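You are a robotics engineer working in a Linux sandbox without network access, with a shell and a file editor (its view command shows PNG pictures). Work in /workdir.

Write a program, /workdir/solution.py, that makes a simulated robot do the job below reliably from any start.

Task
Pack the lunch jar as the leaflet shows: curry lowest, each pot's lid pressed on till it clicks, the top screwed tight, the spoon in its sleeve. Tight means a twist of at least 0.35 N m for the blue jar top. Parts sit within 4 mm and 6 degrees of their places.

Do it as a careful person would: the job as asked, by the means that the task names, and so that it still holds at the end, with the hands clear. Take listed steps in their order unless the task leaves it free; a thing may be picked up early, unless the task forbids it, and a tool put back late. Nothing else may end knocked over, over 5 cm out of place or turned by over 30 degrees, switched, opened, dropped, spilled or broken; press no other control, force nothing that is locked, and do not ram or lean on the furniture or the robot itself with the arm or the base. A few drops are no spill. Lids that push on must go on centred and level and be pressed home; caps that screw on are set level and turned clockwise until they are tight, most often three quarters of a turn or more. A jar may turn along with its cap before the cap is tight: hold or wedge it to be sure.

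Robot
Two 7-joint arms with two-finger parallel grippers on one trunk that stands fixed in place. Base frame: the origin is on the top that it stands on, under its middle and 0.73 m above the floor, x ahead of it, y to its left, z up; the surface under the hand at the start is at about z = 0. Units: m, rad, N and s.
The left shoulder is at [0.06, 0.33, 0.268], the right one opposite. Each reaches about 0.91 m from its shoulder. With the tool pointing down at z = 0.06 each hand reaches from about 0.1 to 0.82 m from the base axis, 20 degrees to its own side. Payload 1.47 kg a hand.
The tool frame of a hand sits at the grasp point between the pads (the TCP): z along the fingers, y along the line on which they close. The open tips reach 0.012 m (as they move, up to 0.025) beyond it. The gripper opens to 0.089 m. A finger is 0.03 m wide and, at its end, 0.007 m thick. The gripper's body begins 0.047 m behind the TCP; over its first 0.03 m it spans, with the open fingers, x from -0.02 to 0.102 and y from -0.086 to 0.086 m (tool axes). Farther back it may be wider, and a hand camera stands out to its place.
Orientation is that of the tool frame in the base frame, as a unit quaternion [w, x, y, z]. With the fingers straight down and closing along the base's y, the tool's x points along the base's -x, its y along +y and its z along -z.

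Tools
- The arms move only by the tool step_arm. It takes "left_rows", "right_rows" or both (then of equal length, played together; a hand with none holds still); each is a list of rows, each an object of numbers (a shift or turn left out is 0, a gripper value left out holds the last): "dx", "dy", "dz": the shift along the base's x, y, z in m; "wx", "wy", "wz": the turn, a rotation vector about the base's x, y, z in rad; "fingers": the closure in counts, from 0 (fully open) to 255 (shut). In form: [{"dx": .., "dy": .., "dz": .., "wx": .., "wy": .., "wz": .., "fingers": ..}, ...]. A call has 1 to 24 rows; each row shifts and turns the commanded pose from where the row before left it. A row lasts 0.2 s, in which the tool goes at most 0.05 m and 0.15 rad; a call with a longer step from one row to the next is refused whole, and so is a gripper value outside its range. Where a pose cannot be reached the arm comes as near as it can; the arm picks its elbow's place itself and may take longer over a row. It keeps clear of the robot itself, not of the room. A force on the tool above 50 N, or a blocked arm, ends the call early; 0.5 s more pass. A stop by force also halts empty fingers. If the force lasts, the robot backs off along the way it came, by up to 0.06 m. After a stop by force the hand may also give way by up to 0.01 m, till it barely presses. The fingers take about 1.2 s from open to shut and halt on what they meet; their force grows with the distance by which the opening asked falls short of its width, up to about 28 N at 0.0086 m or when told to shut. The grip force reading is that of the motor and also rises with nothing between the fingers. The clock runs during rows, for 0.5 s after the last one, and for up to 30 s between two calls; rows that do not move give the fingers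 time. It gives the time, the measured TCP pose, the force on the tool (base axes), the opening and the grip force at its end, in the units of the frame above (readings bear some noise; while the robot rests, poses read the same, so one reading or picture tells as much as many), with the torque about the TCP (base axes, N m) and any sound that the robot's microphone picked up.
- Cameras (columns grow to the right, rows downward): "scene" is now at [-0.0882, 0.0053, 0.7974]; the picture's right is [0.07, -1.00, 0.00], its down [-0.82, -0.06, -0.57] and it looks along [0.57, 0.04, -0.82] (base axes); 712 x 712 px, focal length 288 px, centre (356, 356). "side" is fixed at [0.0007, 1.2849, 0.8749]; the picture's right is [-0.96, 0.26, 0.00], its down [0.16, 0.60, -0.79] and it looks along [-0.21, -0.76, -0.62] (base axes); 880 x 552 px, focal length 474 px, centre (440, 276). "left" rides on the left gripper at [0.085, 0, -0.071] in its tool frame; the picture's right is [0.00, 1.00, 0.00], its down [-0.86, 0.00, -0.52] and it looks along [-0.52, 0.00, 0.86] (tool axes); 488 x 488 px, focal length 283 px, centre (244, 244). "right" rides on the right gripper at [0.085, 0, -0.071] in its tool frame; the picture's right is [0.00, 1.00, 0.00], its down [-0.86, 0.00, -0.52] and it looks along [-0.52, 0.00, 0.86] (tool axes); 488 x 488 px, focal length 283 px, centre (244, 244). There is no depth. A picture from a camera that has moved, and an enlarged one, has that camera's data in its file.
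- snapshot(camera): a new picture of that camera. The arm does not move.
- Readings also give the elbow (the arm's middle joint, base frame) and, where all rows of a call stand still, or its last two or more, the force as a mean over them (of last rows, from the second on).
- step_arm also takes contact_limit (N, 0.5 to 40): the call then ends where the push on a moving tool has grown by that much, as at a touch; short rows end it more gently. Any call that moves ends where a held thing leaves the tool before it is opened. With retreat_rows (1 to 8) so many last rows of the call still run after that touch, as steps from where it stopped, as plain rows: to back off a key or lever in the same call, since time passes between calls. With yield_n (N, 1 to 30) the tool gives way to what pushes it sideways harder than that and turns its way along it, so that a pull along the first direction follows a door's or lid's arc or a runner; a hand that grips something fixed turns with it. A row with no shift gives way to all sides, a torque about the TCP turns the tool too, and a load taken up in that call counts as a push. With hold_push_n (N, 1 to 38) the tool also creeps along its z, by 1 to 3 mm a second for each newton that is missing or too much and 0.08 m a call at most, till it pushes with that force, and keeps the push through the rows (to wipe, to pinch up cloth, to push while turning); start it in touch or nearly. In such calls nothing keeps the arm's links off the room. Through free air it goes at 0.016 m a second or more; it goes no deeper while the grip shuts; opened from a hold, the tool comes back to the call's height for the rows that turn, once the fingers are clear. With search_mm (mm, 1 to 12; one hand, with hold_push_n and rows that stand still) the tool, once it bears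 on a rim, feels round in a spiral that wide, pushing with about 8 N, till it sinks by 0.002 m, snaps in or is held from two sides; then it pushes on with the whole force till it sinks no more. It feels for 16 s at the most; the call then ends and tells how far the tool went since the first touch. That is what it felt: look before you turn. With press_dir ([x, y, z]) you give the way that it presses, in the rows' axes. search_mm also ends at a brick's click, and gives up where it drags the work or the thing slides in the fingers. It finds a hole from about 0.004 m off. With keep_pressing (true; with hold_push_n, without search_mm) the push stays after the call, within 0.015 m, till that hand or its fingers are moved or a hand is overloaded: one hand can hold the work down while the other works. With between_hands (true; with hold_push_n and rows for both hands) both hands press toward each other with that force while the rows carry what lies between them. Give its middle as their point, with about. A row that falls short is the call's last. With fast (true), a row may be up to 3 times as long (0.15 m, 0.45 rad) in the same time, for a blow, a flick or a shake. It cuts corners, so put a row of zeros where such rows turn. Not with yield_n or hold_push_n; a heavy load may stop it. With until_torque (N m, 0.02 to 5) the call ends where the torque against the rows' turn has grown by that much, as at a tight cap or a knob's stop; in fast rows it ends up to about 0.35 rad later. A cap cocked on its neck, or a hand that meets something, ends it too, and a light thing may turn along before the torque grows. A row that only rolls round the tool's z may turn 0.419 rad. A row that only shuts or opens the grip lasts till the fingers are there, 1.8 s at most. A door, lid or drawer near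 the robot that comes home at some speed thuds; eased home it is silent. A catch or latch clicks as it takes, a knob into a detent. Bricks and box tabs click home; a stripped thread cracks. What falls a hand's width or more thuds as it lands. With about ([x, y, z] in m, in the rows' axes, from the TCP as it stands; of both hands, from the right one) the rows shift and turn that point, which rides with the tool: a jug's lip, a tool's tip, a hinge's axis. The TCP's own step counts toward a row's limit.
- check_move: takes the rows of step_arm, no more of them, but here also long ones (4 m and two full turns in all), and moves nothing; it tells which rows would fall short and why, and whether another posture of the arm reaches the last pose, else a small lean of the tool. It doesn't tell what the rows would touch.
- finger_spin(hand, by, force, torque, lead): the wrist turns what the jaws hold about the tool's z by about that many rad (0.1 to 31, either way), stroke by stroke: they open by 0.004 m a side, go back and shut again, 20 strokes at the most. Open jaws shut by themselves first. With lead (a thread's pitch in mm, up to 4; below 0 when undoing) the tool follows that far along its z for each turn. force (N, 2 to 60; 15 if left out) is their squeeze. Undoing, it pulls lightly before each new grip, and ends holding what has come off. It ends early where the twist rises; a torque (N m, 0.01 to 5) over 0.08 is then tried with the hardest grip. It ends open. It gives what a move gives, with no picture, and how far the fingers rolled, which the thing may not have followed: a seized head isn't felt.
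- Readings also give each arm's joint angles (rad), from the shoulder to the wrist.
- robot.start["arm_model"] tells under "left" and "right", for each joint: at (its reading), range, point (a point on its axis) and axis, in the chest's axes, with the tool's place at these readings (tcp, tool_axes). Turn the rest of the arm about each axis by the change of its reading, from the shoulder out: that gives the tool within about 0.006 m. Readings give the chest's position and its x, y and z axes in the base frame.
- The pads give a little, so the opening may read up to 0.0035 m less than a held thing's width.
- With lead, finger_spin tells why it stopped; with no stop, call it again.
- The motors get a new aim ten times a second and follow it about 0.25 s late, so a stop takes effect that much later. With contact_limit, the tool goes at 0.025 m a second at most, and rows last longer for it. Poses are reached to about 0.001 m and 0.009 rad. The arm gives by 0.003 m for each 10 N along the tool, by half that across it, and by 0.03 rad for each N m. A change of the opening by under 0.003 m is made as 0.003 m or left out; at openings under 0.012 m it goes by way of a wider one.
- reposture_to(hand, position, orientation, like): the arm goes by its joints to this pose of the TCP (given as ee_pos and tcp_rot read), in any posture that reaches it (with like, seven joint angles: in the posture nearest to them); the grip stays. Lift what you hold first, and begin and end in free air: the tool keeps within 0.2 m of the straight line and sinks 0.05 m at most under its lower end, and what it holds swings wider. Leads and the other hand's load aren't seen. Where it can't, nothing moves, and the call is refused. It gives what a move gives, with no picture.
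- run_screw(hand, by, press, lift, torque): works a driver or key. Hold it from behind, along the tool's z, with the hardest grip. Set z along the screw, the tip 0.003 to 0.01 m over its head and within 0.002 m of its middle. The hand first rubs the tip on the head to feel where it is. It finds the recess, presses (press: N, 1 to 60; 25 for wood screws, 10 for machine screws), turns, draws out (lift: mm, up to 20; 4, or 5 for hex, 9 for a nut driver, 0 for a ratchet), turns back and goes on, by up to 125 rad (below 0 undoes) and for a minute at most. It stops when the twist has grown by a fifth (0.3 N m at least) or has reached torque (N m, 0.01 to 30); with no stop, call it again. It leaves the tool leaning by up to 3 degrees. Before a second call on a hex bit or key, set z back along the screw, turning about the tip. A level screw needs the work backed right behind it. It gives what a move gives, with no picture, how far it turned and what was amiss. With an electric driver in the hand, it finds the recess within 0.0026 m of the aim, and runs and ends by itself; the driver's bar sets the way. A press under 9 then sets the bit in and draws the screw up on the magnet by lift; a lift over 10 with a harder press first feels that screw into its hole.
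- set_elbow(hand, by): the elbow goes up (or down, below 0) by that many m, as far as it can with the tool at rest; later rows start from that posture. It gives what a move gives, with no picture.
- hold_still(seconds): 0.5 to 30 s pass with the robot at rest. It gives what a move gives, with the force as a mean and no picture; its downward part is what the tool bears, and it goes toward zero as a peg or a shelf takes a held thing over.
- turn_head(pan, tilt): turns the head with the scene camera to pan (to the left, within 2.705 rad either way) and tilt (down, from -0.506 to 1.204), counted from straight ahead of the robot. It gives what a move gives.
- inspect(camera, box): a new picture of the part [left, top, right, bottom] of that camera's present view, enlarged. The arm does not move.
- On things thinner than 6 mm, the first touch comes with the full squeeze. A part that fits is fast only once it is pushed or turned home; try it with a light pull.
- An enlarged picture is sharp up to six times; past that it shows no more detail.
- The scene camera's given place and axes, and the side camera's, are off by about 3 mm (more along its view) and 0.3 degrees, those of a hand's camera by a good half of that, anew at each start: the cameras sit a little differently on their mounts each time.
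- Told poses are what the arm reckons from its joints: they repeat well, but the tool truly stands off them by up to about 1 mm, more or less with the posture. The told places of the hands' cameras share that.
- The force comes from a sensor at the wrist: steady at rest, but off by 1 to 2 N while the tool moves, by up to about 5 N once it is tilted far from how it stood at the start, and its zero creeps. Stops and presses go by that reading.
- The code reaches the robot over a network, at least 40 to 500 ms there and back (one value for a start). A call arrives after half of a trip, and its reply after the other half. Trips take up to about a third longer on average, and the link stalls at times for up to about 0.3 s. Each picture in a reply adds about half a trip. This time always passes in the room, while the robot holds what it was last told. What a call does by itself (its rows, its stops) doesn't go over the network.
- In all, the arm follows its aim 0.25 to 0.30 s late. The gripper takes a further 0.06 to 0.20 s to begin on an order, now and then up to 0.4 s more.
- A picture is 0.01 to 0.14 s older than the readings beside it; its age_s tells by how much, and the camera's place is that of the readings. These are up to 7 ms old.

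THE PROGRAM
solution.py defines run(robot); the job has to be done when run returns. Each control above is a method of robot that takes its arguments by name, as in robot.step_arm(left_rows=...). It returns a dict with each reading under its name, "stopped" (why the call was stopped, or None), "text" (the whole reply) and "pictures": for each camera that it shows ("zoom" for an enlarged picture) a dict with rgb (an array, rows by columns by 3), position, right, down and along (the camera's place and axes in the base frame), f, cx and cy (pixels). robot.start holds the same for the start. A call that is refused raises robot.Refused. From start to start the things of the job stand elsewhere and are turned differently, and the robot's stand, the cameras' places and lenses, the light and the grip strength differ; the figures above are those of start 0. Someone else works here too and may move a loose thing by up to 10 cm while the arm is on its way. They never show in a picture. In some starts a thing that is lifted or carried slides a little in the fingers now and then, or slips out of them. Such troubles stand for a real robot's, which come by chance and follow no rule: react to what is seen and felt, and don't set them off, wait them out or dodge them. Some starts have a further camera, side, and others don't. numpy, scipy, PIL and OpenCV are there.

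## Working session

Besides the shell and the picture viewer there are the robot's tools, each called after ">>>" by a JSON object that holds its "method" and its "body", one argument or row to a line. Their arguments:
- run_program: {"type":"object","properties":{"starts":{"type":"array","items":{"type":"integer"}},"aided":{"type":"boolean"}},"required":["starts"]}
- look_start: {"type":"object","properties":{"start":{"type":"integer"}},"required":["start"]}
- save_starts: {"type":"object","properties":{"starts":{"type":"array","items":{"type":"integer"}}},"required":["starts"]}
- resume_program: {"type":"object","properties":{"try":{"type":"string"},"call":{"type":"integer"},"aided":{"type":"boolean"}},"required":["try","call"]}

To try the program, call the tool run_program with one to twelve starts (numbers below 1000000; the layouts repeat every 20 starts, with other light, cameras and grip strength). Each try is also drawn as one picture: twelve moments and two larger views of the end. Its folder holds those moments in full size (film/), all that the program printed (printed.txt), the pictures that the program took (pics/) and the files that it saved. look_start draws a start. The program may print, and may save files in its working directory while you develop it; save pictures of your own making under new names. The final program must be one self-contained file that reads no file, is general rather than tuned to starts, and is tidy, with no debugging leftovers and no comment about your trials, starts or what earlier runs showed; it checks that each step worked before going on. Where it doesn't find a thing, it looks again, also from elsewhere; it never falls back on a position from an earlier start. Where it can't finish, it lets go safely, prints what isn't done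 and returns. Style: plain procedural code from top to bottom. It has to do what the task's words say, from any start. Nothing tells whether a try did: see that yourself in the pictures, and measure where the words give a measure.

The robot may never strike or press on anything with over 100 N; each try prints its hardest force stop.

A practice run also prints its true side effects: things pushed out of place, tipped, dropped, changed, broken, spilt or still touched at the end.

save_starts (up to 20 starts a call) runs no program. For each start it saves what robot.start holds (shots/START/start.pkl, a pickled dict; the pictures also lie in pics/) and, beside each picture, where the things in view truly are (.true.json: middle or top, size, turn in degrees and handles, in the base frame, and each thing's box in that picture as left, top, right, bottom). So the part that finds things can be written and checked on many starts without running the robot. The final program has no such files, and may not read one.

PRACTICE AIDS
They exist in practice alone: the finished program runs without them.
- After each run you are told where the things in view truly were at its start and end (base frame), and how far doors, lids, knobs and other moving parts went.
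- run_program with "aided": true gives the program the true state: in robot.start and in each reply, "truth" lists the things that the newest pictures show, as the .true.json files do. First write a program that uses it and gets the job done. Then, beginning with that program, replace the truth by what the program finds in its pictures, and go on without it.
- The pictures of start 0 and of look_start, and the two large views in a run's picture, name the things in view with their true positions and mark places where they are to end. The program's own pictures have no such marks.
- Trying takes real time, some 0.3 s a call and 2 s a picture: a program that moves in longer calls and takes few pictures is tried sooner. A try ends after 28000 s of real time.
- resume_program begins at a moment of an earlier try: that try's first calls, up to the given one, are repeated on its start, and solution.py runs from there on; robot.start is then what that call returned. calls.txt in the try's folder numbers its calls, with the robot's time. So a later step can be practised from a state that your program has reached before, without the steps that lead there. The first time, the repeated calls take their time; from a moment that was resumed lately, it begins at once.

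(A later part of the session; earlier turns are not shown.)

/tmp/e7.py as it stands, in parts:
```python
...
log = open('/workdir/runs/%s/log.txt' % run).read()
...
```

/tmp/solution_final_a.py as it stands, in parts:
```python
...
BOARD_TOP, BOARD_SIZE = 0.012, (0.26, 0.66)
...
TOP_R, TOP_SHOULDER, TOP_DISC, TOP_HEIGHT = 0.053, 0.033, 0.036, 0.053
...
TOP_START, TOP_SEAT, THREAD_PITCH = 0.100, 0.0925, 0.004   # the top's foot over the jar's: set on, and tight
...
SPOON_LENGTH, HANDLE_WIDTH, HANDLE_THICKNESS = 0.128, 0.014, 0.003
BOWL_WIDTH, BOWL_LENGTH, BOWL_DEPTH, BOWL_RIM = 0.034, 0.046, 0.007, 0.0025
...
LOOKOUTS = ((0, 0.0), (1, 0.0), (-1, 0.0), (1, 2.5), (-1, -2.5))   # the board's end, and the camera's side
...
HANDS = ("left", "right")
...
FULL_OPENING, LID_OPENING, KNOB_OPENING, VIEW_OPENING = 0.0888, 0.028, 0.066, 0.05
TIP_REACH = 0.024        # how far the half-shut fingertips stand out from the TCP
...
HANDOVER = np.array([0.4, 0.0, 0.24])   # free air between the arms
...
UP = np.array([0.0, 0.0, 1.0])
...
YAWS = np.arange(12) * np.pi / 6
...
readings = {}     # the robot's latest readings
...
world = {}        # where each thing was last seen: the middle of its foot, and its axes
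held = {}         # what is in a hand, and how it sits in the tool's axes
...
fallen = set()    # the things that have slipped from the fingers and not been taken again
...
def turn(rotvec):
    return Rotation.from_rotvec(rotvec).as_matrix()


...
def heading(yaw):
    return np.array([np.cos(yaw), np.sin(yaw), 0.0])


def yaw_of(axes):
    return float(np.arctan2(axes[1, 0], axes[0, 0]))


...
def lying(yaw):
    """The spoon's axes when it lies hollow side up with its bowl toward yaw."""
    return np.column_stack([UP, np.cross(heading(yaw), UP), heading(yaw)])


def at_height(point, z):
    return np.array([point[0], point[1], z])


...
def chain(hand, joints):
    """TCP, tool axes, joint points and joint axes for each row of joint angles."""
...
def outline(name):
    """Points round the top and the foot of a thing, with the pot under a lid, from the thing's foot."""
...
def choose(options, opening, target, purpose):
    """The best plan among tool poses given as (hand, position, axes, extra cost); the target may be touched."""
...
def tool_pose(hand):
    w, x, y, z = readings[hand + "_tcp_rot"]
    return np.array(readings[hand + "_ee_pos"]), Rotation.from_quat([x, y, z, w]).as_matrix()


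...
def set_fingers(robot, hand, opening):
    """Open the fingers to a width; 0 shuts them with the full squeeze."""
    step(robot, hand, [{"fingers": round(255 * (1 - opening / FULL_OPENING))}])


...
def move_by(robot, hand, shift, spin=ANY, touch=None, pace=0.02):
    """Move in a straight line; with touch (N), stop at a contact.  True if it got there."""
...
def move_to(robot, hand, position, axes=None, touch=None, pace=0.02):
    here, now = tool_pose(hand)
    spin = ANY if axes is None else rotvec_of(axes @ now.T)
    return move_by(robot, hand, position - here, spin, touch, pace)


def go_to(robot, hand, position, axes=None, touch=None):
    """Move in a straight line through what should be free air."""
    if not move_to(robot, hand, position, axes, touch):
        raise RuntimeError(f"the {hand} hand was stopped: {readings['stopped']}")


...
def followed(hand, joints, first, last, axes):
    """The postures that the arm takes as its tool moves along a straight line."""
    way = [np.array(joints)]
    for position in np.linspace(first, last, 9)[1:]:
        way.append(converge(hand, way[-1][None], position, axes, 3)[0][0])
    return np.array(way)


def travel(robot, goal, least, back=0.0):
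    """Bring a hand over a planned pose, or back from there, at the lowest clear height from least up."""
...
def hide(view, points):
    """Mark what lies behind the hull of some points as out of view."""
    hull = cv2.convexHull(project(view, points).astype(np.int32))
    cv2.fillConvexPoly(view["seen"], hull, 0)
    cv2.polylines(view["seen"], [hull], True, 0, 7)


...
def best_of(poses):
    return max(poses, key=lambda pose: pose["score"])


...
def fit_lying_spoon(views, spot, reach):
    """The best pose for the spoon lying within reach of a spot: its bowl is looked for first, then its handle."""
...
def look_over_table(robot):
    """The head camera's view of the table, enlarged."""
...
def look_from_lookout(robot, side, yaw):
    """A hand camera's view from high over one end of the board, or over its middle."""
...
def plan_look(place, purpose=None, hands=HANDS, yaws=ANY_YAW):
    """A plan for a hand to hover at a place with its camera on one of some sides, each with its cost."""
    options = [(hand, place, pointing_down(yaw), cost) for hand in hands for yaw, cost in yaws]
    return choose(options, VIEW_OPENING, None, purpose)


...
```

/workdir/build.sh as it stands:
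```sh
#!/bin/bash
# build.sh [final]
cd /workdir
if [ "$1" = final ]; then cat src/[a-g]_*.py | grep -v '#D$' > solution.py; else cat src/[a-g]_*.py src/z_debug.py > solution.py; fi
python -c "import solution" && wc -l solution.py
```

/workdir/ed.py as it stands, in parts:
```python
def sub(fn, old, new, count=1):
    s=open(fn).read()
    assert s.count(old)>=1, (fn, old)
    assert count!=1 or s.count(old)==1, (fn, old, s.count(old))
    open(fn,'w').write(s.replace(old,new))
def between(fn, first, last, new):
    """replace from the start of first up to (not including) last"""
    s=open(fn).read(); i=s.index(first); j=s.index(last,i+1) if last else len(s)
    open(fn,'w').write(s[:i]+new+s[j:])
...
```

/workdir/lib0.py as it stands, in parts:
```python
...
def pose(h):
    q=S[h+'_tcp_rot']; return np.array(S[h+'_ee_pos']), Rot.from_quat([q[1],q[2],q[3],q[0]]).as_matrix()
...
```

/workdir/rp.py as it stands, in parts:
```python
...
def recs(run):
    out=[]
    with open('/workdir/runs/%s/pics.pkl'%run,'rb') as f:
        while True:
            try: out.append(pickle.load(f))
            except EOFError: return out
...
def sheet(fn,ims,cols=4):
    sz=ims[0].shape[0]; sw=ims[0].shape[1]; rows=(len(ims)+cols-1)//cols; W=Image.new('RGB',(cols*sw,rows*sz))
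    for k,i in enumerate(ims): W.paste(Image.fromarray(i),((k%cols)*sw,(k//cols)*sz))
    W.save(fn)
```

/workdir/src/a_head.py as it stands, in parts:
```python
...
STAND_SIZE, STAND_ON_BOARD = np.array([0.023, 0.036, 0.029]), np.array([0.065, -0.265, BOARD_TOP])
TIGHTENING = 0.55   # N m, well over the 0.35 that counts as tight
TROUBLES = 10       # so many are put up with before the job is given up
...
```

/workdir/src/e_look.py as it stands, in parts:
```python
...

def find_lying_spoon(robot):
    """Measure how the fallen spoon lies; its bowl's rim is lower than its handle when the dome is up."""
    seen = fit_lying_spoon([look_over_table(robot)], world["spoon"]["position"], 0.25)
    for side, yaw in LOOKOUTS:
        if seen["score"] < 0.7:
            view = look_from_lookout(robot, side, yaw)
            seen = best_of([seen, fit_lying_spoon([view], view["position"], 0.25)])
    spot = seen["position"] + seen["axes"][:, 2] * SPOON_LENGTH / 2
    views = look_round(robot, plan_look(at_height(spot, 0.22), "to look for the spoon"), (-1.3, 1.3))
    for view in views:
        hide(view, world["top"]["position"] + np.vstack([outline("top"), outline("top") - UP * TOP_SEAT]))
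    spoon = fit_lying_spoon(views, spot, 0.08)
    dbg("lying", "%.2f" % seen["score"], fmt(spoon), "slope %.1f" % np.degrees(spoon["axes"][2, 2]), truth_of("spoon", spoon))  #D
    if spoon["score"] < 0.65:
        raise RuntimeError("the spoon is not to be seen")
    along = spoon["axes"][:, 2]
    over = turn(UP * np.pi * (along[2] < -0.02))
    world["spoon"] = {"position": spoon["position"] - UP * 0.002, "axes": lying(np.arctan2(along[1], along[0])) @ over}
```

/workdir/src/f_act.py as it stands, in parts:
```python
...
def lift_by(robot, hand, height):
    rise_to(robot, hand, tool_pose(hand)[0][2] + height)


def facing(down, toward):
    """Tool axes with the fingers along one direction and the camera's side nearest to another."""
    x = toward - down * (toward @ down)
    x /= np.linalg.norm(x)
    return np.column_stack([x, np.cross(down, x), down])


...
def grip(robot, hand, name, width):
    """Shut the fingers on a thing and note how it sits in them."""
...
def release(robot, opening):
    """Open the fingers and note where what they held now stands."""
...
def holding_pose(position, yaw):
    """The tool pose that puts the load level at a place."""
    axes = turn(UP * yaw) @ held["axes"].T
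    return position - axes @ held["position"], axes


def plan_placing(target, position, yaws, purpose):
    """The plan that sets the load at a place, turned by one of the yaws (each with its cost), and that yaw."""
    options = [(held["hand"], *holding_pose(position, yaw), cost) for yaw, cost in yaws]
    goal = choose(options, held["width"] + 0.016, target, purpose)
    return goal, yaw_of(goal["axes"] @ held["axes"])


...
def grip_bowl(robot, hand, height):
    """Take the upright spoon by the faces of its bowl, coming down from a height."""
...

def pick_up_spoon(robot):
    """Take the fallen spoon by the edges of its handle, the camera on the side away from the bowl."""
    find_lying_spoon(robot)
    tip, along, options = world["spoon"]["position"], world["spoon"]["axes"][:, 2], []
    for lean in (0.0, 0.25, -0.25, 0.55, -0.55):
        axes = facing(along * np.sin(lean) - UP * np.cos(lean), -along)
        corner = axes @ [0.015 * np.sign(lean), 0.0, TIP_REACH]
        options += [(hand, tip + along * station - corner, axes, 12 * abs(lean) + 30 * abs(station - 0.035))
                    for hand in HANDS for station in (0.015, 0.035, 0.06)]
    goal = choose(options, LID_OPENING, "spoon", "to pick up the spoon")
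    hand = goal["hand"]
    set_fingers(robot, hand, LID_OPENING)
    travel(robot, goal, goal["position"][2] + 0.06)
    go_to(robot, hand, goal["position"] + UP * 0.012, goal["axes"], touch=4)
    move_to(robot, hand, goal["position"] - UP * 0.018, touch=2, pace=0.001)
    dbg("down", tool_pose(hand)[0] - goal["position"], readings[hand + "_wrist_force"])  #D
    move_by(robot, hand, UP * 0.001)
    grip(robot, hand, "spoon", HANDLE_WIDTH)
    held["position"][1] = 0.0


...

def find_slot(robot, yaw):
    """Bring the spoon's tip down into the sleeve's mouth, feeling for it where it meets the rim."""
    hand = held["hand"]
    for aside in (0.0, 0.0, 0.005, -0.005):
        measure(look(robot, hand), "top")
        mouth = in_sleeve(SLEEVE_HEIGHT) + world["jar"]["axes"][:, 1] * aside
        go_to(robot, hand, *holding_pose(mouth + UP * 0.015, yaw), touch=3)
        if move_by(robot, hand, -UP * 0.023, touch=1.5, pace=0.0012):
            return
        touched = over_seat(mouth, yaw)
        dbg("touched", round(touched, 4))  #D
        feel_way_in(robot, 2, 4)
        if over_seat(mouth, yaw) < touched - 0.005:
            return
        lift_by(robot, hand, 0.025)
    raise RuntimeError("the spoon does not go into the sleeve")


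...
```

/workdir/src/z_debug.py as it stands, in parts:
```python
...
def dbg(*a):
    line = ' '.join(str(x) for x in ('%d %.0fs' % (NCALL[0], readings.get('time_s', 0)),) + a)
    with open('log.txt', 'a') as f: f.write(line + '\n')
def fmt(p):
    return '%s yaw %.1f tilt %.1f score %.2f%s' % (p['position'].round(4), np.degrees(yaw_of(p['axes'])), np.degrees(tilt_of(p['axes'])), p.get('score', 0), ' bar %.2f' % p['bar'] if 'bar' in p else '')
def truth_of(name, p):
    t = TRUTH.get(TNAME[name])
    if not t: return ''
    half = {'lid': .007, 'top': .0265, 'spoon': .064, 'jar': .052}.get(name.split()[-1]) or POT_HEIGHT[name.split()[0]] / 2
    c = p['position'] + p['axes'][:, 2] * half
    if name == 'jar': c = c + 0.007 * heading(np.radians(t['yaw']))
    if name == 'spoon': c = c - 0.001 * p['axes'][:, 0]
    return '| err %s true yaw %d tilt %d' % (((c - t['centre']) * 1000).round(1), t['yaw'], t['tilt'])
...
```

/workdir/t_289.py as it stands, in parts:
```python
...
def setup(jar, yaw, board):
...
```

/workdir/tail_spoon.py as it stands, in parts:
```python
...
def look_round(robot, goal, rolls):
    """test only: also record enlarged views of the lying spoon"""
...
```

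```bash
cd /workdir && cp solution_a_backup.txt solution.py; for s in 300 301 303; do echo "== $s"; awk '/LET FALL/{p=1} p' runs/056_start$s/log.txt | grep -E "LET FALL|RESULT|lying|TROUBLE|plan to (pick|hold|take|place)|down" | sed 's/the force on the tool changed by as much as was[a-z ]*/touch/; s/  */ /g; s/reposture_to was refused: it found no way there; nothing moved/REFUSED/; s/plan to //' | cut -c1-150 | awk '{k=$0; sub(/^[0-9]+ [0-9]+s /,"",k)} {print $1,k}' | head -32; done
```

```text
== 300
294 LET FALL 0.1 [ 0.2549 -0.0552 0.253 ]
322 lying 1.21 [ 0.3057 -0.1414 0.0162] yaw -165.3 tilt 88.6 score 1.18 slope 1.4 | err [ 0.7 -0.6 1.8] true yaw -165 tilt 89
322 pick up the spoon right 1.5 [ 0.61 -0.01 0. 2.71 -0. 0.44 -2.78] tilt 0
326 down [ 0.0007 0. -0.0012] [0.7, 0.1, 1.1]
328 hold the spoon upright right 0.7 [ 0.54 -0.41 0. 2.85 2.51 0.98 0.39] tilt 90
329 TROUBLE REFUSED
332 hold the spoon upright right 3.5 [ 0.58 -0.45 0.4 2.84 -2.59 0.86 -0.19] tilt 90
334 take the spoon left 0.2 [ 0.77 -0.01 0. 1.68 0. 1.47 -0.28] tilt 0
339 place the spoon left 0.4 [ 1.09 -0.03 0. 2.26 0. 0.91 1.08] tilt 0
359 RESULT True ([0.264, -0.057, 0.088], -90.0, 2) -90.0
366 LET FALL 0.7 [ 0.319 -0.1973 0.2536]
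394 lying 1.20 [ 0.3342 -0.2228 0.0145] yaw -95.9 tilt 87.9 score 1.18 slope 2.1 | err [ 0.4 -0.1 0.8] true yaw -95 tilt 89
394 pick up the spoon right 0.4 [ 0.47 -0.09 0. 2.81 -0. 0.42 2.14] tilt 0
398 down [ 0.0003 -0.0001 0.0006] [1.1, 0.7, 0.8]
400 hold the spoon upright right 0.5 [ 0.55 -0.42 0. 2.86 2.52 0.97 0.38] tilt 90
403 take the spoon left 0.3 [ 0.77 -0.01 0. 1.68 -0. 1.47 0.25] tilt 0
408 place the spoon left 0.4 [ 1.09 -0.02 0. 2.25 0. 0.91 1.08] tilt 0
428 RESULT True ([0.265, -0.057, 0.088], -90.0, 2) -90.0
435 LET FALL 0.0 [ 0.2785 -0.0278 0.254 ]
463 lying 1.17 [ 0.263 -0.0718 0.0175] yaw -109.8 tilt 86.9 score 1.14 slope -3.1 | err [-0.6 0.2 -2. ] true yaw -109 tilt 89
463 pick up the spoon right 10.9 [ 1.1 -0.28 -0.2 2.98 2.21 0.15 -2.52] tilt 32
467 down [-0.0004 -0.0002 -0.0026] [0.9, 0.3, 1.5]
469 hold the spoon upright right 2.0 [ 0.31 -0.59 0.4 2.66 1.62 0.46 1.5 ] tilt 58
470 TROUBLE REFUSED
473 hold the spoon upright right 4.5 [ 0.38 -0.32 0. 2.44 1.23 1. 1.23] tilt 58
473 TROUBLE REFUSED
503 lying 1.16 [ 0.2625 -0.0718 0.0159] yaw -108.4 tilt 87.6 score 1.11 slope -2.4 | err [ 0.3 -1.1 -2.8] true yaw -109 tilt 89
503 pick up the spoon left 13.3 [ 1.16 0.69 0.2 1.63 -0.42 1.35 2.78] tilt 32
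507 down [ 0.0007 0.0001 -0.001 ] [0.4, -0.2, 0.5]
509 hold the spoon upright left 1.9 [ 0.8 -0.54 0. 2.66 1.51 0.21 1.51] tilt 58
512 take the spoon right 0.4 [ 0.77 -0.01 0. 1.68 -0. 1.47 0.25] tilt 0
517 place the spoon right 0.4 [ 0.72 -0.38 0.2 2.59 0.09 0.93 0.86] tilt 0
== 301
290 LET FALL 0.4 [ 0.2991 -0.1544 0.2531]
318 lying 0.79 [ 0.3038 -0.174 0.014 ] yaw -149.6 tilt 86.6 score 1.15 slope 3.4 | err [ 1.3 -0.3 1.8] true yaw -150 tilt 89
318 pick up the spoon right 9.6 [ 1.22 -0.15 -0.8 2.82 -2.76 0.13 -0.51] tilt 32
322 down [0.0003 0.0001 0.001 ] [-0.1, 0.0, 1.8]
324 hold the spoon upright right 12.6 [ 0.85 0.8 0.6 2.03 -1.82 2.55 -0.56] tilt 58
325 TROUBLE REFUSED
328 hold the spoon upright right 15.5 [ 1.15 1.01 0.2 1.44 -1.52 2.57 -0.82] tilt 58
329 TROUBLE REFUSED
358 lying 0.78 [ 0.304 -0.1735 0.014 ] yaw -149.1 tilt 87.5 score 1.10 slope 2.5 | err [1.2 0.9 0.7] true yaw -149 tilt 89
358 pick up the spoon left 11.5 [ 1.11 0.66 0.2 1.72 -0.77 1.07 -0.85] tilt 32
362 down [0.0001 0. 0.0014] [1.8, 0.5, 2.9]
364 hold the spoon upright left 2.6 [0.15 0.47 0. 2.46 1.85 2.08 0.24] tilt 58
365 TROUBLE REFUSED
368 hold the spoon upright left 6.2 [0.41 0.3 0. 2.83 2.5 2.12 0.01] tilt 58
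369 TROUBLE REFUSED
386 take the spoon right 0.2 [ 0.02 -0.47 0. 2.79 0. 0.82 0.02] tilt 0
391 TROUBLE the fingers did not close on the spoon
419 lying 0.80 [ 0.3023 -0.1743 0.0135] yaw -151.1 tilt 86.2 score 1.14 slope 3.8 | err [1.1 0. 1.8] true yaw -150 tilt 89
419 pick up the spoon right 16.9 [ 1.22 -0.16 -0.8 2.83 -2.74 0.14 -0.53] tilt 32
423 down [0.0004 0.0002 0.0015] [-0.4, 0.6, 1.3]
425 hold the spoon upright right 20.2 [ 0.85 0.8 0.6 2.02 -1.81 2.54 -0.55] tilt 59
426 TROUBLE REFUSED
429 hold the spoon upright right 24.4 [ 1.15 1.01 0.2 1.43 -1.51 2.57 -0.82] tilt 59
430 TROUBLE REFUSED
461 lying 0.79 [ 0.3026 -0.1744 0.014 ] yaw -150.2 tilt 87.7 score 1.10 slope 2.3 | err [0.9 0.8 0.6] true yaw -150 tilt 89
461 pick up the spoon left 18.9 [ 1.11 0.66 0.2 1.72 -0.77 1.07 -0.85] tilt 32
465 down [0.0001 0.0001 0.0016] [1.9, 0.8, 2.8]
467 hold the spoon upright left 10.1 [0.16 0.46 0. 2.47 1.85 2.08 0.24] tilt 58
468 TROUBLE REFUSED
471 hold the spoon upright left 10.7 [ 1.1 0.3 0. 2.84 -2.56 2.12 0. ] tilt 58
471 TROUBLE REFUSED
501 lying 0.82 [ 0.3014 -0.1744 0.014 ] yaw -149.6 tilt 86.0 score 1.15 slope 4.0 | err [ 1.3 -0.5 2.4] true yaw -151 tilt 89
== 303
281 LET FALL 0.9 [ 0.3883 -0.212 0.2535]
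309 lying 1.23 [ 0.382 -0.2586 0.0146] yaw -44.1 tilt 88.2 score 1.18 slope 1.8 | err [-1. -0.1 0.7] true yaw -44 tilt 89
309 pick up the spoon right 1.8 [ 0.39 -0.12 0. 2.85 0. 0.42 1.15] tilt 0
313 down [-0.0001 0.0001 0.0003] [0.5, 1.1, -0.4]
315 hold the spoon upright right 0.5 [ 0.37 -0.51 0.2 2.85 2.51 0.93 0.52] tilt 90
318 take the spoon left 0.3 [ 0.77 -0.01 0. 1.68 0. 1.47 0.24] tilt 0
323 place the spoon left 0.3 [ 0.93 -0.08 0. 2.31 -0. 0.91 0.91] tilt 0
343 RESULT True ([0.311, -0.008, 0.088], -92.0, 2) -92.0
350 LET FALL 0.2 [ 0.3062 -0.0583 0.253 ]
380 lying 1.08 [ 0.3197 -0.0663 0.0122] yaw -126.2 tilt 88.4 score 1.01 slope 1.6 | err [-0.9 -1.3 -2. ] true yaw 56 tilt 89
380 pick up the spoon left 11.0 [ 1.16 0.5 0. 1.98 -0.55 1.04 -0.67] tilt 32
386 down [-0.0003 -0.0005 0.0029] [0.1, 0.2, 1.7]
388 hold the spoon upright left 4.6 [0.15 0.46 0. 2.47 1.85 2.07 0.24] tilt 59
389 TROUBLE REFUSED
392 hold the spoon upright left 10.3 [0.15 0.46 0. 2.47 1.85 2.07 0.24] tilt 59
392 TROUBLE REFUSED
423 lying 1.09 [ 0.321 -0.0662 0.0136] yaw 54.7 tilt 88.5 score 1.10 slope -1.5 | err [ 1.1 -1.1 -4.1] true yaw 55 tilt 89
423 pick up the spoon right 13.6 [ 1.35 0.26 -0.8 2.87 -0.7 -0.57 -2.76] tilt 32
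429 down [-0.0002 -0.0002 0.0012] [-0.2, 1.3, -1.1]
431 hold the spoon upright right 2.3 [0.41 0.31 0. 2.83 2.51 2.12 0. ] tilt 58
432 TROUBLE REFUSED
435 hold the spoon upright right 4.4 [0.16 0.47 0. 2.46 1.85 2.08 0.24] tilt 58
436 TROUBLE REFUSED
467 lying 1.10 [ 0.32 -0.0662 0.0131] yaw -127.2 tilt 88.9 score 1.00 slope 1.1 | err [ 0.1 -1.8 -1.6] true yaw 55 tilt 89
467 pick up the spoon left 18.4 [ 1.16 0.49 0. 1.98 -0.56 1.04 -0.68] tilt 32
473 down [0.0004 0.0009 0.0019] [0.1, -0.2, 1.2]
475 hold the spoon upright left 11.1 [ 0.86 0.8 0.6 2.02 -1.8 2.55 -0.56] tilt 59
476 TROUBLE REFUSED
479 hold the spoon upright left 11.2 [0.16 0.7 0. 1.99 1.52 2.21 0.54] tilt 59
480 TROUBLE REFUSED
510 lying 1.10 [ 0.3201 -0.0657 0.0132] yaw 53.6 tilt 88.9 score 1.11 slope -1.1 | err [ 1.1 -1.3 -4.1] true yaw 54 tilt 89
510 pick up the spoon right 21.3 [ 1.55 0.33 -1. 2.86 -0.79 -0.62 -2.62] tilt 32
```

```bash
cd /workdir && cat > sl.sh <<'E'
#!/bin/bash
# sl.sh RUN [FROM] [N] : the spoon's lines of a log
awk -v a=${2:-0} '/LET FALL|spoon slipped/{p=1} p && $1>=a' runs/$1/log.txt | grep -E "LET FALL|RESULT|lying|TROUBLE|plan to (pick|hold|take|lay)|down" | sed 's/the force on the tool changed by as much as was[a-z ]*/touch/; s/  */ /g; s/reposture_to was refused: it found no way there; nothing moved/REFUSED/; s/plan to //; s/ the spoon//' | awk '{k=$0; sub(/^[0-9]+ [0-9]+s /,"",k)} {print $1,k}' | cut -c1-${W:-135} | head -${3:-20}
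E
chmod +x sl.sh; for s in 305 309 310 311; do echo "== $s"; n=$(grep "LET FALL" runs/056_start$s/log.txt | tail -1 | cut -d' ' -f1); ./sl.sh 056_start$s $n $([ $s = 310 -o $s = 305 ] && echo 22 || echo 4); done; echo == 301; grep -B3 "74 N" runs/056_start301/log.txt | cut -c1-220; echo == 306;  grep -B4 -m1 "room to look" runs/056_start306/log.txt | cut -c1-170; grep -h RESULT runs/056_start*/log.txt | cut -d' ' -f4- | awk '{printf "%s; ", $0}'
```

```text
== 305
302 LET FALL 0.0 [ 0.3157 -0.1095 0.2538]
330 lying 1.20 [ 0.3206 -0.1538 0.0149] yaw -173.3 tilt 88.7 score 1.16 slope 1.3 | err [-0.1 -0.5 0.4] true yaw -171 tilt 89
330 pick up right 11.2 [-0.14 0.46 0.6 2.11 -0.09 1.17 -2.75] tilt 32
334 down [-0.0007 0.0003 -0.0001] [-0.9, 0.4, -0.3]
336 hold upright right 2.2 [ 0.31 -0.6 0.4 2.66 1.61 0.46 1.5 ] tilt 58
339 take left 0.3 [ 0.77 -0.01 0. 1.68 0. 1.47 0.24] tilt 0
343 TROUBLE no hand has room to look
361 TROUBLE is not in its sleeve
389 lying 1.19 [ 0.1845 -0.1162 0.014 ] yaw -22.3 tilt 88.6 score 1.13 slope -1.4 | err [-0.5 0. -3.5] true yaw -5 tilt 89
389 pick up left 4.2 [ 1.07 0.34 0.2 2.23 -0.12 0.58 -2.18] tilt 0
395 down [ 0.0004 -0.0003 0.0007] [0.1, -0.4, 0.6]
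397 hold upright left 0.8 [ 0.72 -0.35 -0.2 2.87 2.52 1.01 0.28] tilt 90
398 TROUBLE REFUSED
401 hold upright left 3.0 [ 0.19 -0.01 0. 2.56 1.73 1.47 0.58] tilt 90
403 TROUBLE slipped from the fingers
424 TROUBLE the left hand has no clear way
444 TROUBLE the left hand has no clear way
464 TROUBLE the left hand has no clear way
484 TROUBLE the left hand has no clear way
504 TROUBLE the left hand has no clear way
524 TROUBLE the left hand has no clear way
527 RESULT False ([0.076, -0.148, 0.003], 104.0, 89) -90.0
== 309
286 LET FALL 0.2 [0.2607 0.0267 0.2535]
328 lying 0.44 [ 0.3534 -0.1597 0.0179] yaw -92.4 tilt 89.0 score 0.23 slope 1.0 | err [165.7 -64.7 -1. ] true yaw -104 tilt 90
328 TROUBLE is not to be seen
369 lying 0.44 [0.2101 0.0911 0.0374] yaw -60.3 tilt 78.3 score 0.26 slope -11.7 | err [51. 67.8 4.4] true yaw -104 tilt 90
== 310
321 LET FALL 0.9 [ 0.4035 -0.2827 0.2534]
338 take right 0.2 [ 0.03 -0.18 0. 2.53 0.1 0.83 -0.04] tilt 5
342 TROUBLE the fingers did not close on
371 lying 1.19 [ 0.4224 -0.3058 0.0505] yaw 107.1 tilt 73.4 score 1.12 slope -16.4 | err [-0.1 0.4 0.3] true yaw 91 tilt 108
371 pick up right 2.2 [ 0.23 -0.09 0. 2.66 -0. 0.58 1.5 ] tilt 0
376 down [-0.0002 0. -0.0177] [0.7, 1.0, 1.4]
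378 hold upright right 0.5 [ 0.59 -0.42 0. 2.78 2.54 0.89 0.41] tilt 90
381 take left 0.3 [ 0.77 -0.01 0. 1.69 0. 1.47 0.24] tilt 0
383 TROUBLE the left hand was stopped: stopped in row 5 (left hand): touch; the commanded pose now lies on the row's line, as far along
387 hold upright right 3.5 [ 0.53 -0.46 0.4 2.76 -2.6 0.78 -0.22] tilt 90
388 TROUBLE REFUSED
405 take right 1.7 [ 0.07 -0.26 0. 2.62 -0. 0.78 0.06] tilt 0
410 TROUBLE the fingers did not close on
436 lying 1.17 [ 0.4235 -0.3069 0.0522] yaw 107.1 tilt 72.8 score 1.10 slope -16.9 | err [0.2 0.1 1.4] true yaw 91 tilt 109
436 pick up right 2.9 [ 0.16 -0.08 0. 2.64 -0. 0.58 1.42] tilt 0
440 down [-0.0001 0.0004 -0.0074] [0.1, 0.3, 1.2]
442 hold upright right 4.6 [ 0.83 -0.07 -0.6 2.56 1.73 1.4 0.63] tilt 90
443 TROUBLE slipped from the fingers
472 lying 1.15 [ 0.4311 -0.3081 0.0528] yaw 110.6 tilt 72.6 score 1.09 slope -17.1 | err [-0.5 0.4 0.8] true yaw 91 tilt 109
472 pick up right 3.4 [ 0.1 -0.05 0. 2.61 -0. 0.59 1.29] tilt 0
476 down [ 0.0003 0.0005 -0.0079] [-0.4, 0.1, 0.9]
478 hold upright right 8.5 [0.18 0.37 0. 2.06 1.31 1.79 0.69] tilt 90
== 311
357 LET FALL 0.0 [0.3805 0.0943 0.2539]
386 lying 0.80 [0.4012 0.0888 0.0148] yaw -87.2 tilt 88.2 score 1.19 slope 1.8 | err [-1. 0.8 0.9] true yaw -87 tilt 89
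386 TROUBLE no hand has room to pick up
414 lying 0.79 [0.4016 0.0887 0.0134] yaw -87.3 tilt 88.6 score 1.10 slope 1.4 | err [-0.4 0.6 -1. ] true yaw -87 tilt 89
== 301
501 929s lying 0.82 [ 0.3014 -0.1744  0.014 ] yaw -149.6 tilt 86.0 score 1.15 slope 4.0 | err [ 1.3 -0.5  2.4] true yaw -151 tilt 89
501 929s plan to pick up the spoon right 24.4 [ 1.21 -0.17 -0.8   2.84 -2.71  0.14 -0.56] tilt 32
503 937s UNLIKE right [-0.02 -0.45  0.24  2.9  -2.08 -0.28 -1.25] [ 0.03 -0.47  0.21  2.86 -1.98 -0.28 -1.06]
503 937s    reposture_to ['stopped (right hand): the force on the tool passed its limit at 74 N (the readin'] [0.3381, -0.1491, 0.1443] [1.5, 1.7, 12.6] 0.048
503 937s TROUBLE the right arm was stopped: stopped (right hand): the force on the tool passed its limit at 74 N (the readings are from after the stop); the commanded pose is now the measured one
== 306
310 665s    step_arm ['stopped in row 13 (right hand): the force on the tool changed by as much as was '] [0.3571, -0.3007, 0.0399] [0.6, 1.0, 0.2] 0.0279
310 665s down [-0.0003  0.0002  0.0004] [0.6, 1.0, 0.2]
312 668s plan to hold the spoon upright right 1.6 [ 0.26 -0.13  0.    2.55  1.59  1.21  0.75] tilt 76
315 676s plan to take the spoon left 0.4 [ 0.77 -0.01  0.    1.68 -0.    1.47  0.78] tilt 0
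319 687s TROUBLE no hand has room to look
True ([0.264, -0.057, 0.088], -90.0, 2) -90.0; True ([0.265, -0.057, 0.088], -90.0, 2) -90.0; True ([0.265, -0.057, 0.088], -90.0, 2) -90.0; True ([0.265, -0.057, 0.088], -90.0, 2) -90.0; False ([0.356, -0.143, 0.015], -151.0, 89) -170.0; True ([0.314, -0.009, 0.088], -92.0, 0) -91.0; True ([0.314, -0.009, 0.088], -91.0, 0) -91.0; True ([0.314, -0.01, 0.088], -91.0, 0) -91.0; True ([0.314, -0.008, 0.088], -91.0, 2) -91.0; True ([0.311, -0.008, 0.088], -92.0, 2) -92.0; False ([0.359, -0.014, 0.015], 53.0, 89) -92.0; True ([0.264, -0.009, 0.088], -90.0, 1) -91.0; True ([0.263, -0.009, 0.088], -90.0, 1) -91.0; False ([0.318, -0.011, 0.015], 66.0, 89) -91.0; False ([0.076, -0.148, 0.003], 104.0, 89) -90.0; True ([0.31, -0.117, 0.088], -93.0, 2) -92.0; True ([0.309, -0.117, 0.088], -92.0, 2) -92.0; True ([0.309, -0.117, 0.088], -92.0, 2) -92.0; True ([0.31, -0.117, 0.088], -92.0, 2) -92.0; False ([0.323, -0.119, 0.073], -95.0, 18) -92.0; True ([0.318, -0.06, 0.088], -87.0, 0) -87.0; True ([0.318, -0.06, 0.088], -87.0, 0) -88.0; True ([0.317, -0.058, 0.088], -88.0, 2) -88.0; True ([0.318, -0.058, 0.088], -88.0, 2) -88.0; False ([0.19, -0.031, 0.019], -104.0, 90) -93.0; False ([0.445, -0.264, 0.015], -14.0, 89) -87.0; True ([0.388, 0.07, 0.088], 5.0, 2) 4.0; False ([0.399, 0.152, 0.015], -87.0, 89) 4.0; 
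```

```bash
cd /workdir && python - <<'E'
exec(open('rp.py').read())
ims=[]
for run,lo,hi in (('056_start309',300,330),('056_start307',0,0)):
    R=recs(run)
    if not hi:
        lo=int([l for l in open('runs/%s/log.txt'%run) if 'LET FALL' in l][-1].split()[0]); hi=lo+45
    sel=[r for r in R if lo<=r['n']<=hi]
    print([(r['n'],r['camera'],int(r['pic']['f'])) for r in sel])
    if run.endswith('309'): sel=[r for r in sel if r['pic']['f']!=288 and r['n']>303][:6]
    else: sel=[sel[2],sel[-2]]
    print([r['n'] for r in sel])
    for r in sel:
        i=Image.fromarray(np.asarray(r['pic']['rgb'])[...,:3].astype('u1')); i.thumbnail((330,330)); W=Image.new('RGB',(330,330)); W.paste(i); ims.append(np.array(W))
sheet('o.png',ims,4)
E
```

```text
[(302, 'right', 283), (304, 'scene', 271), (305, 'scene', 454), (308, 'right', 283), (311, 'left', 283), (314, 'right', 283), (317, 'left', 283), (320, 'right', 283), (323, 'right', 283), (324, 'right', 874), (327, 'right', 283), (328, 'right', 874)]
[304, 305, 308, 311, 314, 317]
[(307, 'scene', 339), (308, 'scene', 457), (311, 'left', 283), (314, 'left', 283), (317, 'left', 283), (320, 'left', 283), (325, 'right', 283), (328, 'right', 283), (331, 'right', 283), (334, 'right', 283), (336, 'scene', 339), (337, 'scene', 457), (340, 'right', 283), (343, 'left', 283), (346, 'right', 283)]
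[311, 343]
```

View /workdir/o.png

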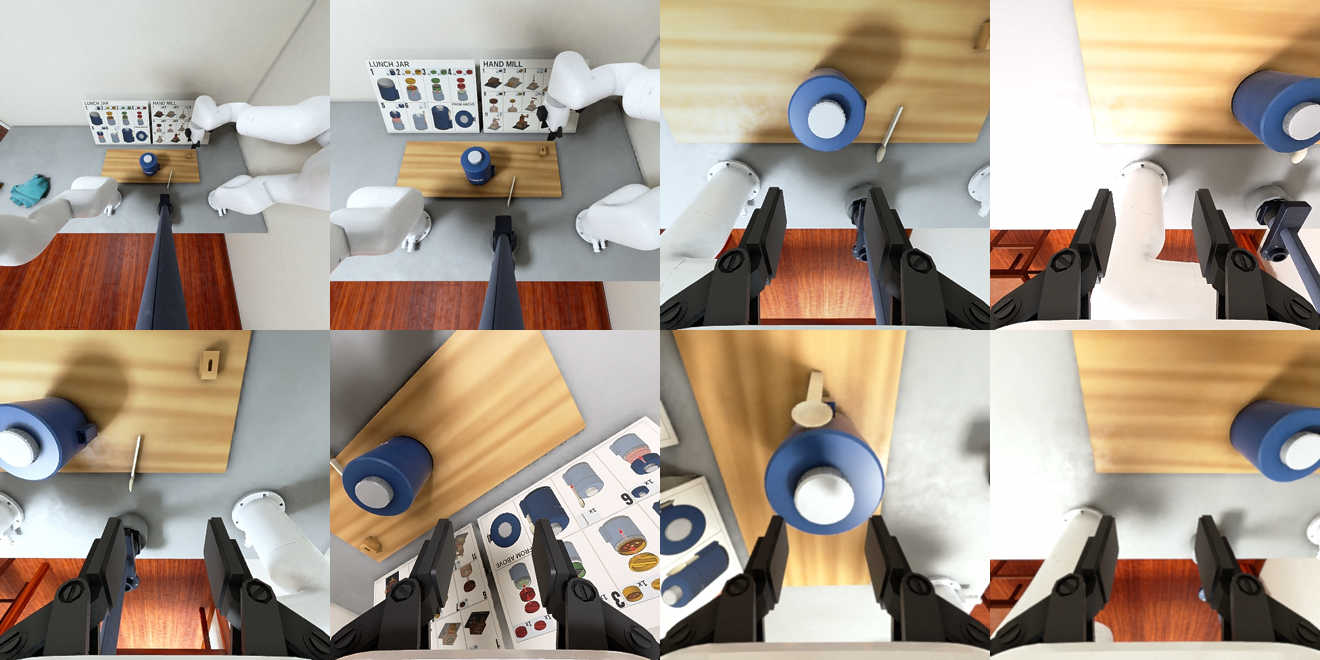

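```bash
cd /workdir && grep -l "spoon slipped" runs/04[78]_*/printed.txt runs/05[1-4]_*/printed.txt; cat runs/04[78]_*/printed.txt runs/05[1-4]_*/printed.txt | grep slipped | sort | uniq -c; cat > t_swing.py <<'E'
from t_289 import *
import t_289
t_289.dbg=lambda *a:None
for board in ((0.3,0.1),(0.35,-0.06)):
  for deg in range(0,360,30):
    setup((board[0]-0.035,board[1]),-90,board)
    spot=np.array([board[0],board[1]+0.22,BOARD_TOP+.002]); along=heading(np.radians(deg))
    world['spoon']={'position':spot-along*.064,'axes':lying(np.radians(deg))}
    axes=facing(-UP,-along); pos=world['spoon']['position']+along*.035+UP*TIP_REACH
    try: g=choose([('left',pos,axes,0)],LID_OPENING,'spoon',None)
    except RuntimeError as e: print(deg,e); continue
    readings['left_joint angles']=g['joints']
    held.update(hand='left',name='spoon',width=.014,position=(world['spoon']['position']-pos)@axes,axes=axes.T@world['spoon']['axes'])
    inward = heading(-1.1)
    yaws = [(yaw, 8 * (1 - holding_pose(HANDOVER, yaw)[1][:, 2] @ inward)) for yaw in YAWS]
    goal,_=plan_placing(None, HANDOVER, yaws, "x")
    first=followed('left',g['joints'],pos,at_height(pos,goal['position'][2]),axes)[-1]
    tcp=chain('left',np.linspace(first,goal['joints'],40))[0]
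    d=tcp[-1]-tcp[0]; d/=np.linalg.norm(d); off=(tcp-tcp[0])-np.outer((tcp-tcp[0])@d,d)
    print(board,deg,'cost %.1f'%g['cost'],first.round(1),goal['joints'].round(1),'off %.3f sink %.3f'%(np.linalg.norm(off,axis=1).max(),min(tcp[0,2],tcp[-1,2])-tcp[:,2].min()))
    held.clear()
E
python t_swing.py
```

```text
runs/054_start289/printed.txt
      5 Trouble: the green lid slipped from the fingers
      6 Trouble: the red lid slipped from the fingers
      1 Trouble: the spoon slipped from the fingers
      6 Trouble: the top slipped from the fingers
      6 Trouble: the yellow lid slipped from the fingers
(0.3, 0.1) 0 cost 17.9 [ 0.7 -1.1 -0.4  2.6 -0.3  1.6 -2.7] [ 0.5 -0.4  0.   2.9  2.5  1.   0.4] off 0.152 sink 0.006
(0.3, 0.1) 30 cost 17.7 [ 0.6 -1.  -0.3  2.6 -0.3  1.5 -2.2] [ 1.1 -0.5 -0.6  2.8  2.5  0.8  0.2] off 0.146 sink 0.006
(0.3, 0.1) 60 cost 2.2 [ 0.3 -0.9 -0.1  2.6 -0.1  1.4 -1.8] [ 0.5 -0.4  0.   2.9  2.5  1.   0.4] off 0.108 sink 0.012
(0.3, 0.1) 90 cost 1.8 [ 0.2 -0.8 -0.   2.6 -0.   1.4 -1.4] [ 0.5 -0.4  0.   2.9  2.5  1.   0.4] off 0.089 sink 0.013
(0.3, 0.1) 120 cost 1.4 [ 0.1 -0.8 -0.   2.6 -0.   1.4 -0.9] [ 0.5 -0.4  0.   2.9  2.5  1.   0.4] off 0.080 sink 0.014
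(0.3, 0.1) 150 cost 1.1 [ 0.1 -0.7 -0.   2.5 -0.   1.4 -0.4] [ 0.5 -0.4  0.   2.9  2.5  1.   0.4] off 0.069 sink 0.015
(0.3, 0.1) 180 cost 1.0 [ 0.  -0.7 -0.   2.5 -0.   1.4  0. ] [ 0.5 -0.4  0.   2.9  2.5  1.   0.4] off 0.061 sink 0.015
(0.3, 0.1) 210 cost 1.1 [-0.  -0.8 -0.   2.5 -0.   1.4  0.5] [ 0.5 -0.4  0.   2.9  2.5  1.   0.4] off 0.056 sink 0.015
(0.3, 0.1) 240 cost 1.4 [-0.1 -0.8 -0.   2.6 -0.   1.4  1. ] [ 0.5 -0.4  0.   2.9  2.5  1.   0.4] off 0.055 sink 0.014
(0.3, 0.1) 270 cost 1.8 [-0.1 -0.9 -0.   2.6 -0.   1.4  1.5] [ 0.5 -0.4  0.   2.9  2.5  1.   0.4] off 0.059 sink 0.013
(0.3, 0.1) 300 cost 2.3 [-0.2 -0.9  0.1  2.6  0.1  1.4  1.9] [ 1.1 -0.5 -0.6  2.8  2.5  0.8  0.2] off 0.092 sink 0.004
(0.3, 0.1) 330 cost 17.7 [-0.5 -1.   0.3  2.6  0.3  1.5  2.3] [ 1.1 -0.5 -0.6  2.8  2.5  0.8  0.2] off 0.113 sink 0.001
(0.35, -0.06) 0 cost 0.8 [ 0.6 -0.6  0.   2.4 -0.   1.3 -2.6] [ 0.5 -0.4  0.   2.9  2.5  1.   0.4] off 0.130 sink 0.018
(0.35, -0.06) 30 cost 0.7 [ 0.6 -0.5  0.   2.4 -0.   1.3 -2. ] [ 1.1 -0.5 -0.6  2.8  2.5  0.8  0.2] off 0.125 sink 0.009
(0.35, -0.06) 60 cost 0.6 [ 0.6 -0.5  0.   2.4 -0.   1.3 -1.5] [ 0.5 -0.4  0.   2.9  2.5  1.   0.4] off 0.129 sink 0.019
(0.35, -0.06) 90 cost 0.5 [ 0.6 -0.4  0.   2.3 -0.   1.2 -1. ] [ 0.5 -0.4  0.   2.9  2.5  1.   0.4] off 0.122 sink 0.019
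(0.35, -0.06) 120 cost 0.5 [ 0.6 -0.4  0.   2.3 -0.   1.2 -0.5] [ 0.5 -0.4  0.   2.9  2.5  1.   0.4] off 0.111 sink 0.019
(0.35, -0.06) 150 cost 0.4 [ 0.5 -0.4  0.   2.3 -0.   1.2  0. ] [ 0.5 -0.4  0.   2.9  2.5  1.   0.4] off 0.100 sink 0.019
(0.35, -0.06) 180 cost 0.4 [ 0.5 -0.4  0.   2.3 -0.   1.2  0.5] [ 0.5 -0.4  0.   2.9  2.5  1.   0.4] off 0.093 sink 0.019
(0.35, -0.06) 210 cost 0.5 [ 0.5 -0.4  0.   2.3 -0.   1.2  1. ] [ 0.5 -0.4  0.   2.9  2.5  1.   0.4] off 0.092 sink 0.019
(0.35, -0.06) 240 cost 0.6 [ 0.4 -0.5  0.   2.4 -0.   1.3  1.5] [ 0.5 -0.4  0.   2.9  2.5  1.   0.4] off 0.097 sink 0.019
(0.35, -0.06) 270 cost 0.7 [ 0.5 -0.5  0.   2.4 -0.   1.3  2. ] [ 0.5 -0.4  0.   2.9  2.5  1.   0.4] off 0.105 sink 0.018
(0.35, -0.06) 300 cost 0.8 [ 0.5 -0.6  0.   2.4 -0.   1.3  2.6] [ 1.1 -0.5 -0.6  2.8  2.5  0.8  0.2] off 0.109 sink 0.009
(0.35, -0.06) 330 cost 1.9 [ 1.4 -0.8 -0.6  2.4 -0.4  1.4 -2.7] [ 1.1 -0.5 -0.6  2.8  2.5  0.8  0.2] off 0.185 sink 0.008
```

```bash
cd /workdir && python - <<'E'
import re,glob
true,false=[],[]
for f in glob.glob('runs/04[78]_*/log.txt')+glob.glob('runs/05[126]_*/log.txt'):
    moved=False
    for l in open(f):
        if 'LET FALL' in l: moved=True
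        m=re.match(r'\d+ \d+s spoon \[.*score ([\d.-]+)',l)
        if m: (false if moved else true).append(float(m[1]))
print('in stand',len(true),sorted(true)[:12]); print('not in stand',len(false),sorted(false)[-14:])
E
python - <<'E'
from ed import *
sub(A,'''TIGHTENING = ''','''FREE_SPOT = np.array([0.03, 0.22, BOARD_TOP])   # a part of the board that is bare once the jar is packed
TIGHTENING = ''')
between(F,'def pick_up_spoon(robot):','def find_slot(robot, yaw):','''def come_down(robot, goal):
    """Lower a hand from over the jar's height till it touches.  Gives how far it is over its planned pose."""
    hand = goal["hand"]
    travel(robot, goal, BOARD_TOP + TOP_SEAT + TOP_HEIGHT + 0.06)
    if move_to(robot, hand, goal["position"] + UP * 0.012, goal["axes"], touch=4):
        move_to(robot, hand, goal["position"] - UP * 0.018, touch=2, pace=0.001)
    dbg("down", tool_pose(hand)[0] - goal["position"], readings[hand + "_wrist_force"])  #D
    move_by(robot, hand, UP * 0.001)
    return tool_pose(hand)[0][2] - goal["position"][2]


def pick_up_spoon(robot, hands, sides, leans):
    """Take the lying spoon by the edges of its handle; side 1 has the camera toward the bowl, -1 away from it."""
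    tip, along, options = world["spoon"]["position"], world["spoon"]["axes"][:, 2], []
    for side in sides:
        for lean in leans:
            axes = facing(along * np.sin(lean) - UP * np.cos(lean), side * along)
            lowest = axes @ [-0.015 * side * np.sign(lean), 0.0, TIP_REACH]
            options += [(hand, tip + along * station - lowest, axes, 12 * abs(lean) + 30 * abs(station - 0.04))
                        for hand in hands for station in (0.015, 0.04, 0.06)]
    goal = choose(options, LID_OPENING, "spoon", "to pick up the spoon")
    set_fingers(robot, goal["hand"], LID_OPENING)
    if come_down(robot, goal) > 0.012:
        raise RuntimeError("the fingers met something at the spoon")
    grip(robot, goal["hand"], "spoon", HANDLE_WIDTH)
    held["position"][1] = 0.0


def lay_spoon_down(robot):
    """Lay the spoon flat on the bare board, if it can be with its bowl toward the robot, and measure it."""
    hand, spot, options = held["hand"], world["board"]["position"] + FREE_SPOT, []
    for yaw in YAWS:
        spoon = turn(UP * yaw) @ world["spoon"]["axes"]
        axes, tip = spoon @ held["axes"].T, spot - spoon[:, 2] * SPOON_LENGTH / 2
        options.append((hand, tip - axes @ held["position"], axes, 4 * (1 - spoon[:, 2] @ heading(3.6))))
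    if come_down(robot, choose(options, LID_OPENING, None, "to lay the spoon down")) > 0.04:
        raise RuntimeError("the spoon met something over the board")
    release(robot, LID_OPENING)
    fallen.add("spoon")
    lift_by(robot, hand, 0.04)
    measure_lying_spoon(robot, spot)


def hand_over_spoon(robot):
    """Hold the spoon upright by its handle in the left hand, and take it over by its bowl with the right."""
    inward = heading(-1.1)
    yaws = [(yaw, 8 * (1 - holding_pose(HANDOVER, yaw)[1][:, 2] @ inward)) for yaw in YAWS]
    goal, _ = plan_placing(None, HANDOVER, yaws, "to hold the spoon upright")
    travel(robot, goal, goal["position"][2])
    position, axes = tool_pose("left")
    world["spoon"] = {"position": position + axes @ held["position"], "axes": axes @ held["axes"]}
    grip_bowl(robot, "right", 0.09)
    set_fingers(robot, "left", LID_OPENING)
    go_to(robot, "right", tool_pose("right")[0] + 0.07 * inward)
    yaws = [(yaw_of(world["stand"]["axes"]) + turned, turned) for turned in (0.0, np.pi)]
    held["taken"] = plan_placing("stand", world["stand"]["position"], yaws, None)[0]


''')
sub(F,'''            pick_up_spoon(robot)
    if held["width"] > BOWL_DEPTH + 0.004:
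        hand_over_spoon(robot)
''','''            find_lying_spoon(robot)
            pick_up_spoon(robot, HANDS, (-1, 1), (0.0, 0.22, -0.22, 0.4, -0.4, 0.55, -0.55))
    if held["width"] > BOWL_DEPTH + 0.004:
        lay_spoon_down(robot)
        pick_up_spoon(robot, ["left"], [-1], [0.0])
        hand_over_spoon(robot)
''')
s=open(E).read()
s=s[:s.index('def find_lying_spoon(robot):')]+'''def measure_lying_spoon(robot, spot):
    """Measure how the spoon lies near a spot; its bowl's rim is lower than its handle when the dome is up."""
    views = look_round(robot, plan_look(at_height(spot, 0.22), "to look for the spoon"), (-1.3, 1.3))
    for view in views:
        hide(view, world["top"]["position"] + np.vstack([outline("top"), outline("top") - UP * TOP_SEAT]))
    spoon = fit_lying_spoon(views, spot, 0.08)
    dbg("lying", fmt(spoon), "slope %.1f" % np.degrees(spoon["axes"][2, 2]), truth_of("spoon", spoon))  #D
    if spoon["score"] < 0.65:
        raise RuntimeError("the spoon is not to be seen")
    along = spoon["axes"][:, 2]
    world["spoon"] = {"position": spoon["position"] + UP * (0.04 * along[2] - 0.002),
                      "axes": lying(np.arctan2(along[1], along[0])) @ turn(UP * np.pi * (along[2] < 0))}


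def find_lying_spoon(robot):
    """Look for the fallen spoon: with the head camera, then with those of the hands."""
    seen = fit_lying_spoon([look_over_table(robot)], world["spoon"]["position"], 0.25)
    for side, yaw in LOOKOUTS:
        if seen["score"] < 0.7:
            view = look_from_lookout(robot, side, yaw)
            seen = best_of([seen, fit_lying_spoon([view], view["position"], 0.25)])
    measure_lying_spoon(robot, seen["position"] + seen["axes"][:, 2] * SPOON_LENGTH / 2)
'''
open(E,'w').write(s)
E
cat ed.py; grep -n "def find_slot" -B3 -A2 src/f_act.py; ./build.sh
```

```text
in stand 58 [0.04, 0.26, 0.27, 0.27, 0.28, 0.32, 0.33, 0.34, 0.34, 0.34, 0.35, 0.35]
not in stand 86 [0.09, 0.1, 0.1, 0.12, 0.16, 0.16, 0.18, 0.2, 0.21, 0.23, 0.24, 0.26, 0.28, 0.31]
def sub(fn, old, new, count=1):
    s=open(fn).read()
    assert s.count(old)>=1, (fn, old)
    assert count!=1 or s.count(old)==1, (fn, old, s.count(old))
    open(fn,'w').write(s.replace(old,new))
def between(fn, first, last, new):
    """replace from the start of first up to (not including) last"""
    s=open(fn).read(); i=s.index(first); j=s.index(last,i+1) if last else len(s)
    open(fn,'w').write(s[:i]+new+s[j:])
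A,B,C,D,E,F,G=['/workdir/src/'+f for f in ('a_head.py','b_arm.py','c_move.py','d_see.py','e_look.py','f_act.py','g_run.py')]
427-    held["taken"] = plan_placing("stand", world["stand"]["position"], yaws, None)[0]
428-
429-
430:def find_slot(robot, yaw):
431-    """Bring the spoon's tip down into the sleeve's mouth, feeling for it where it meets the rim."""
432-    hand = held["hand"]
1578 solution.py
```

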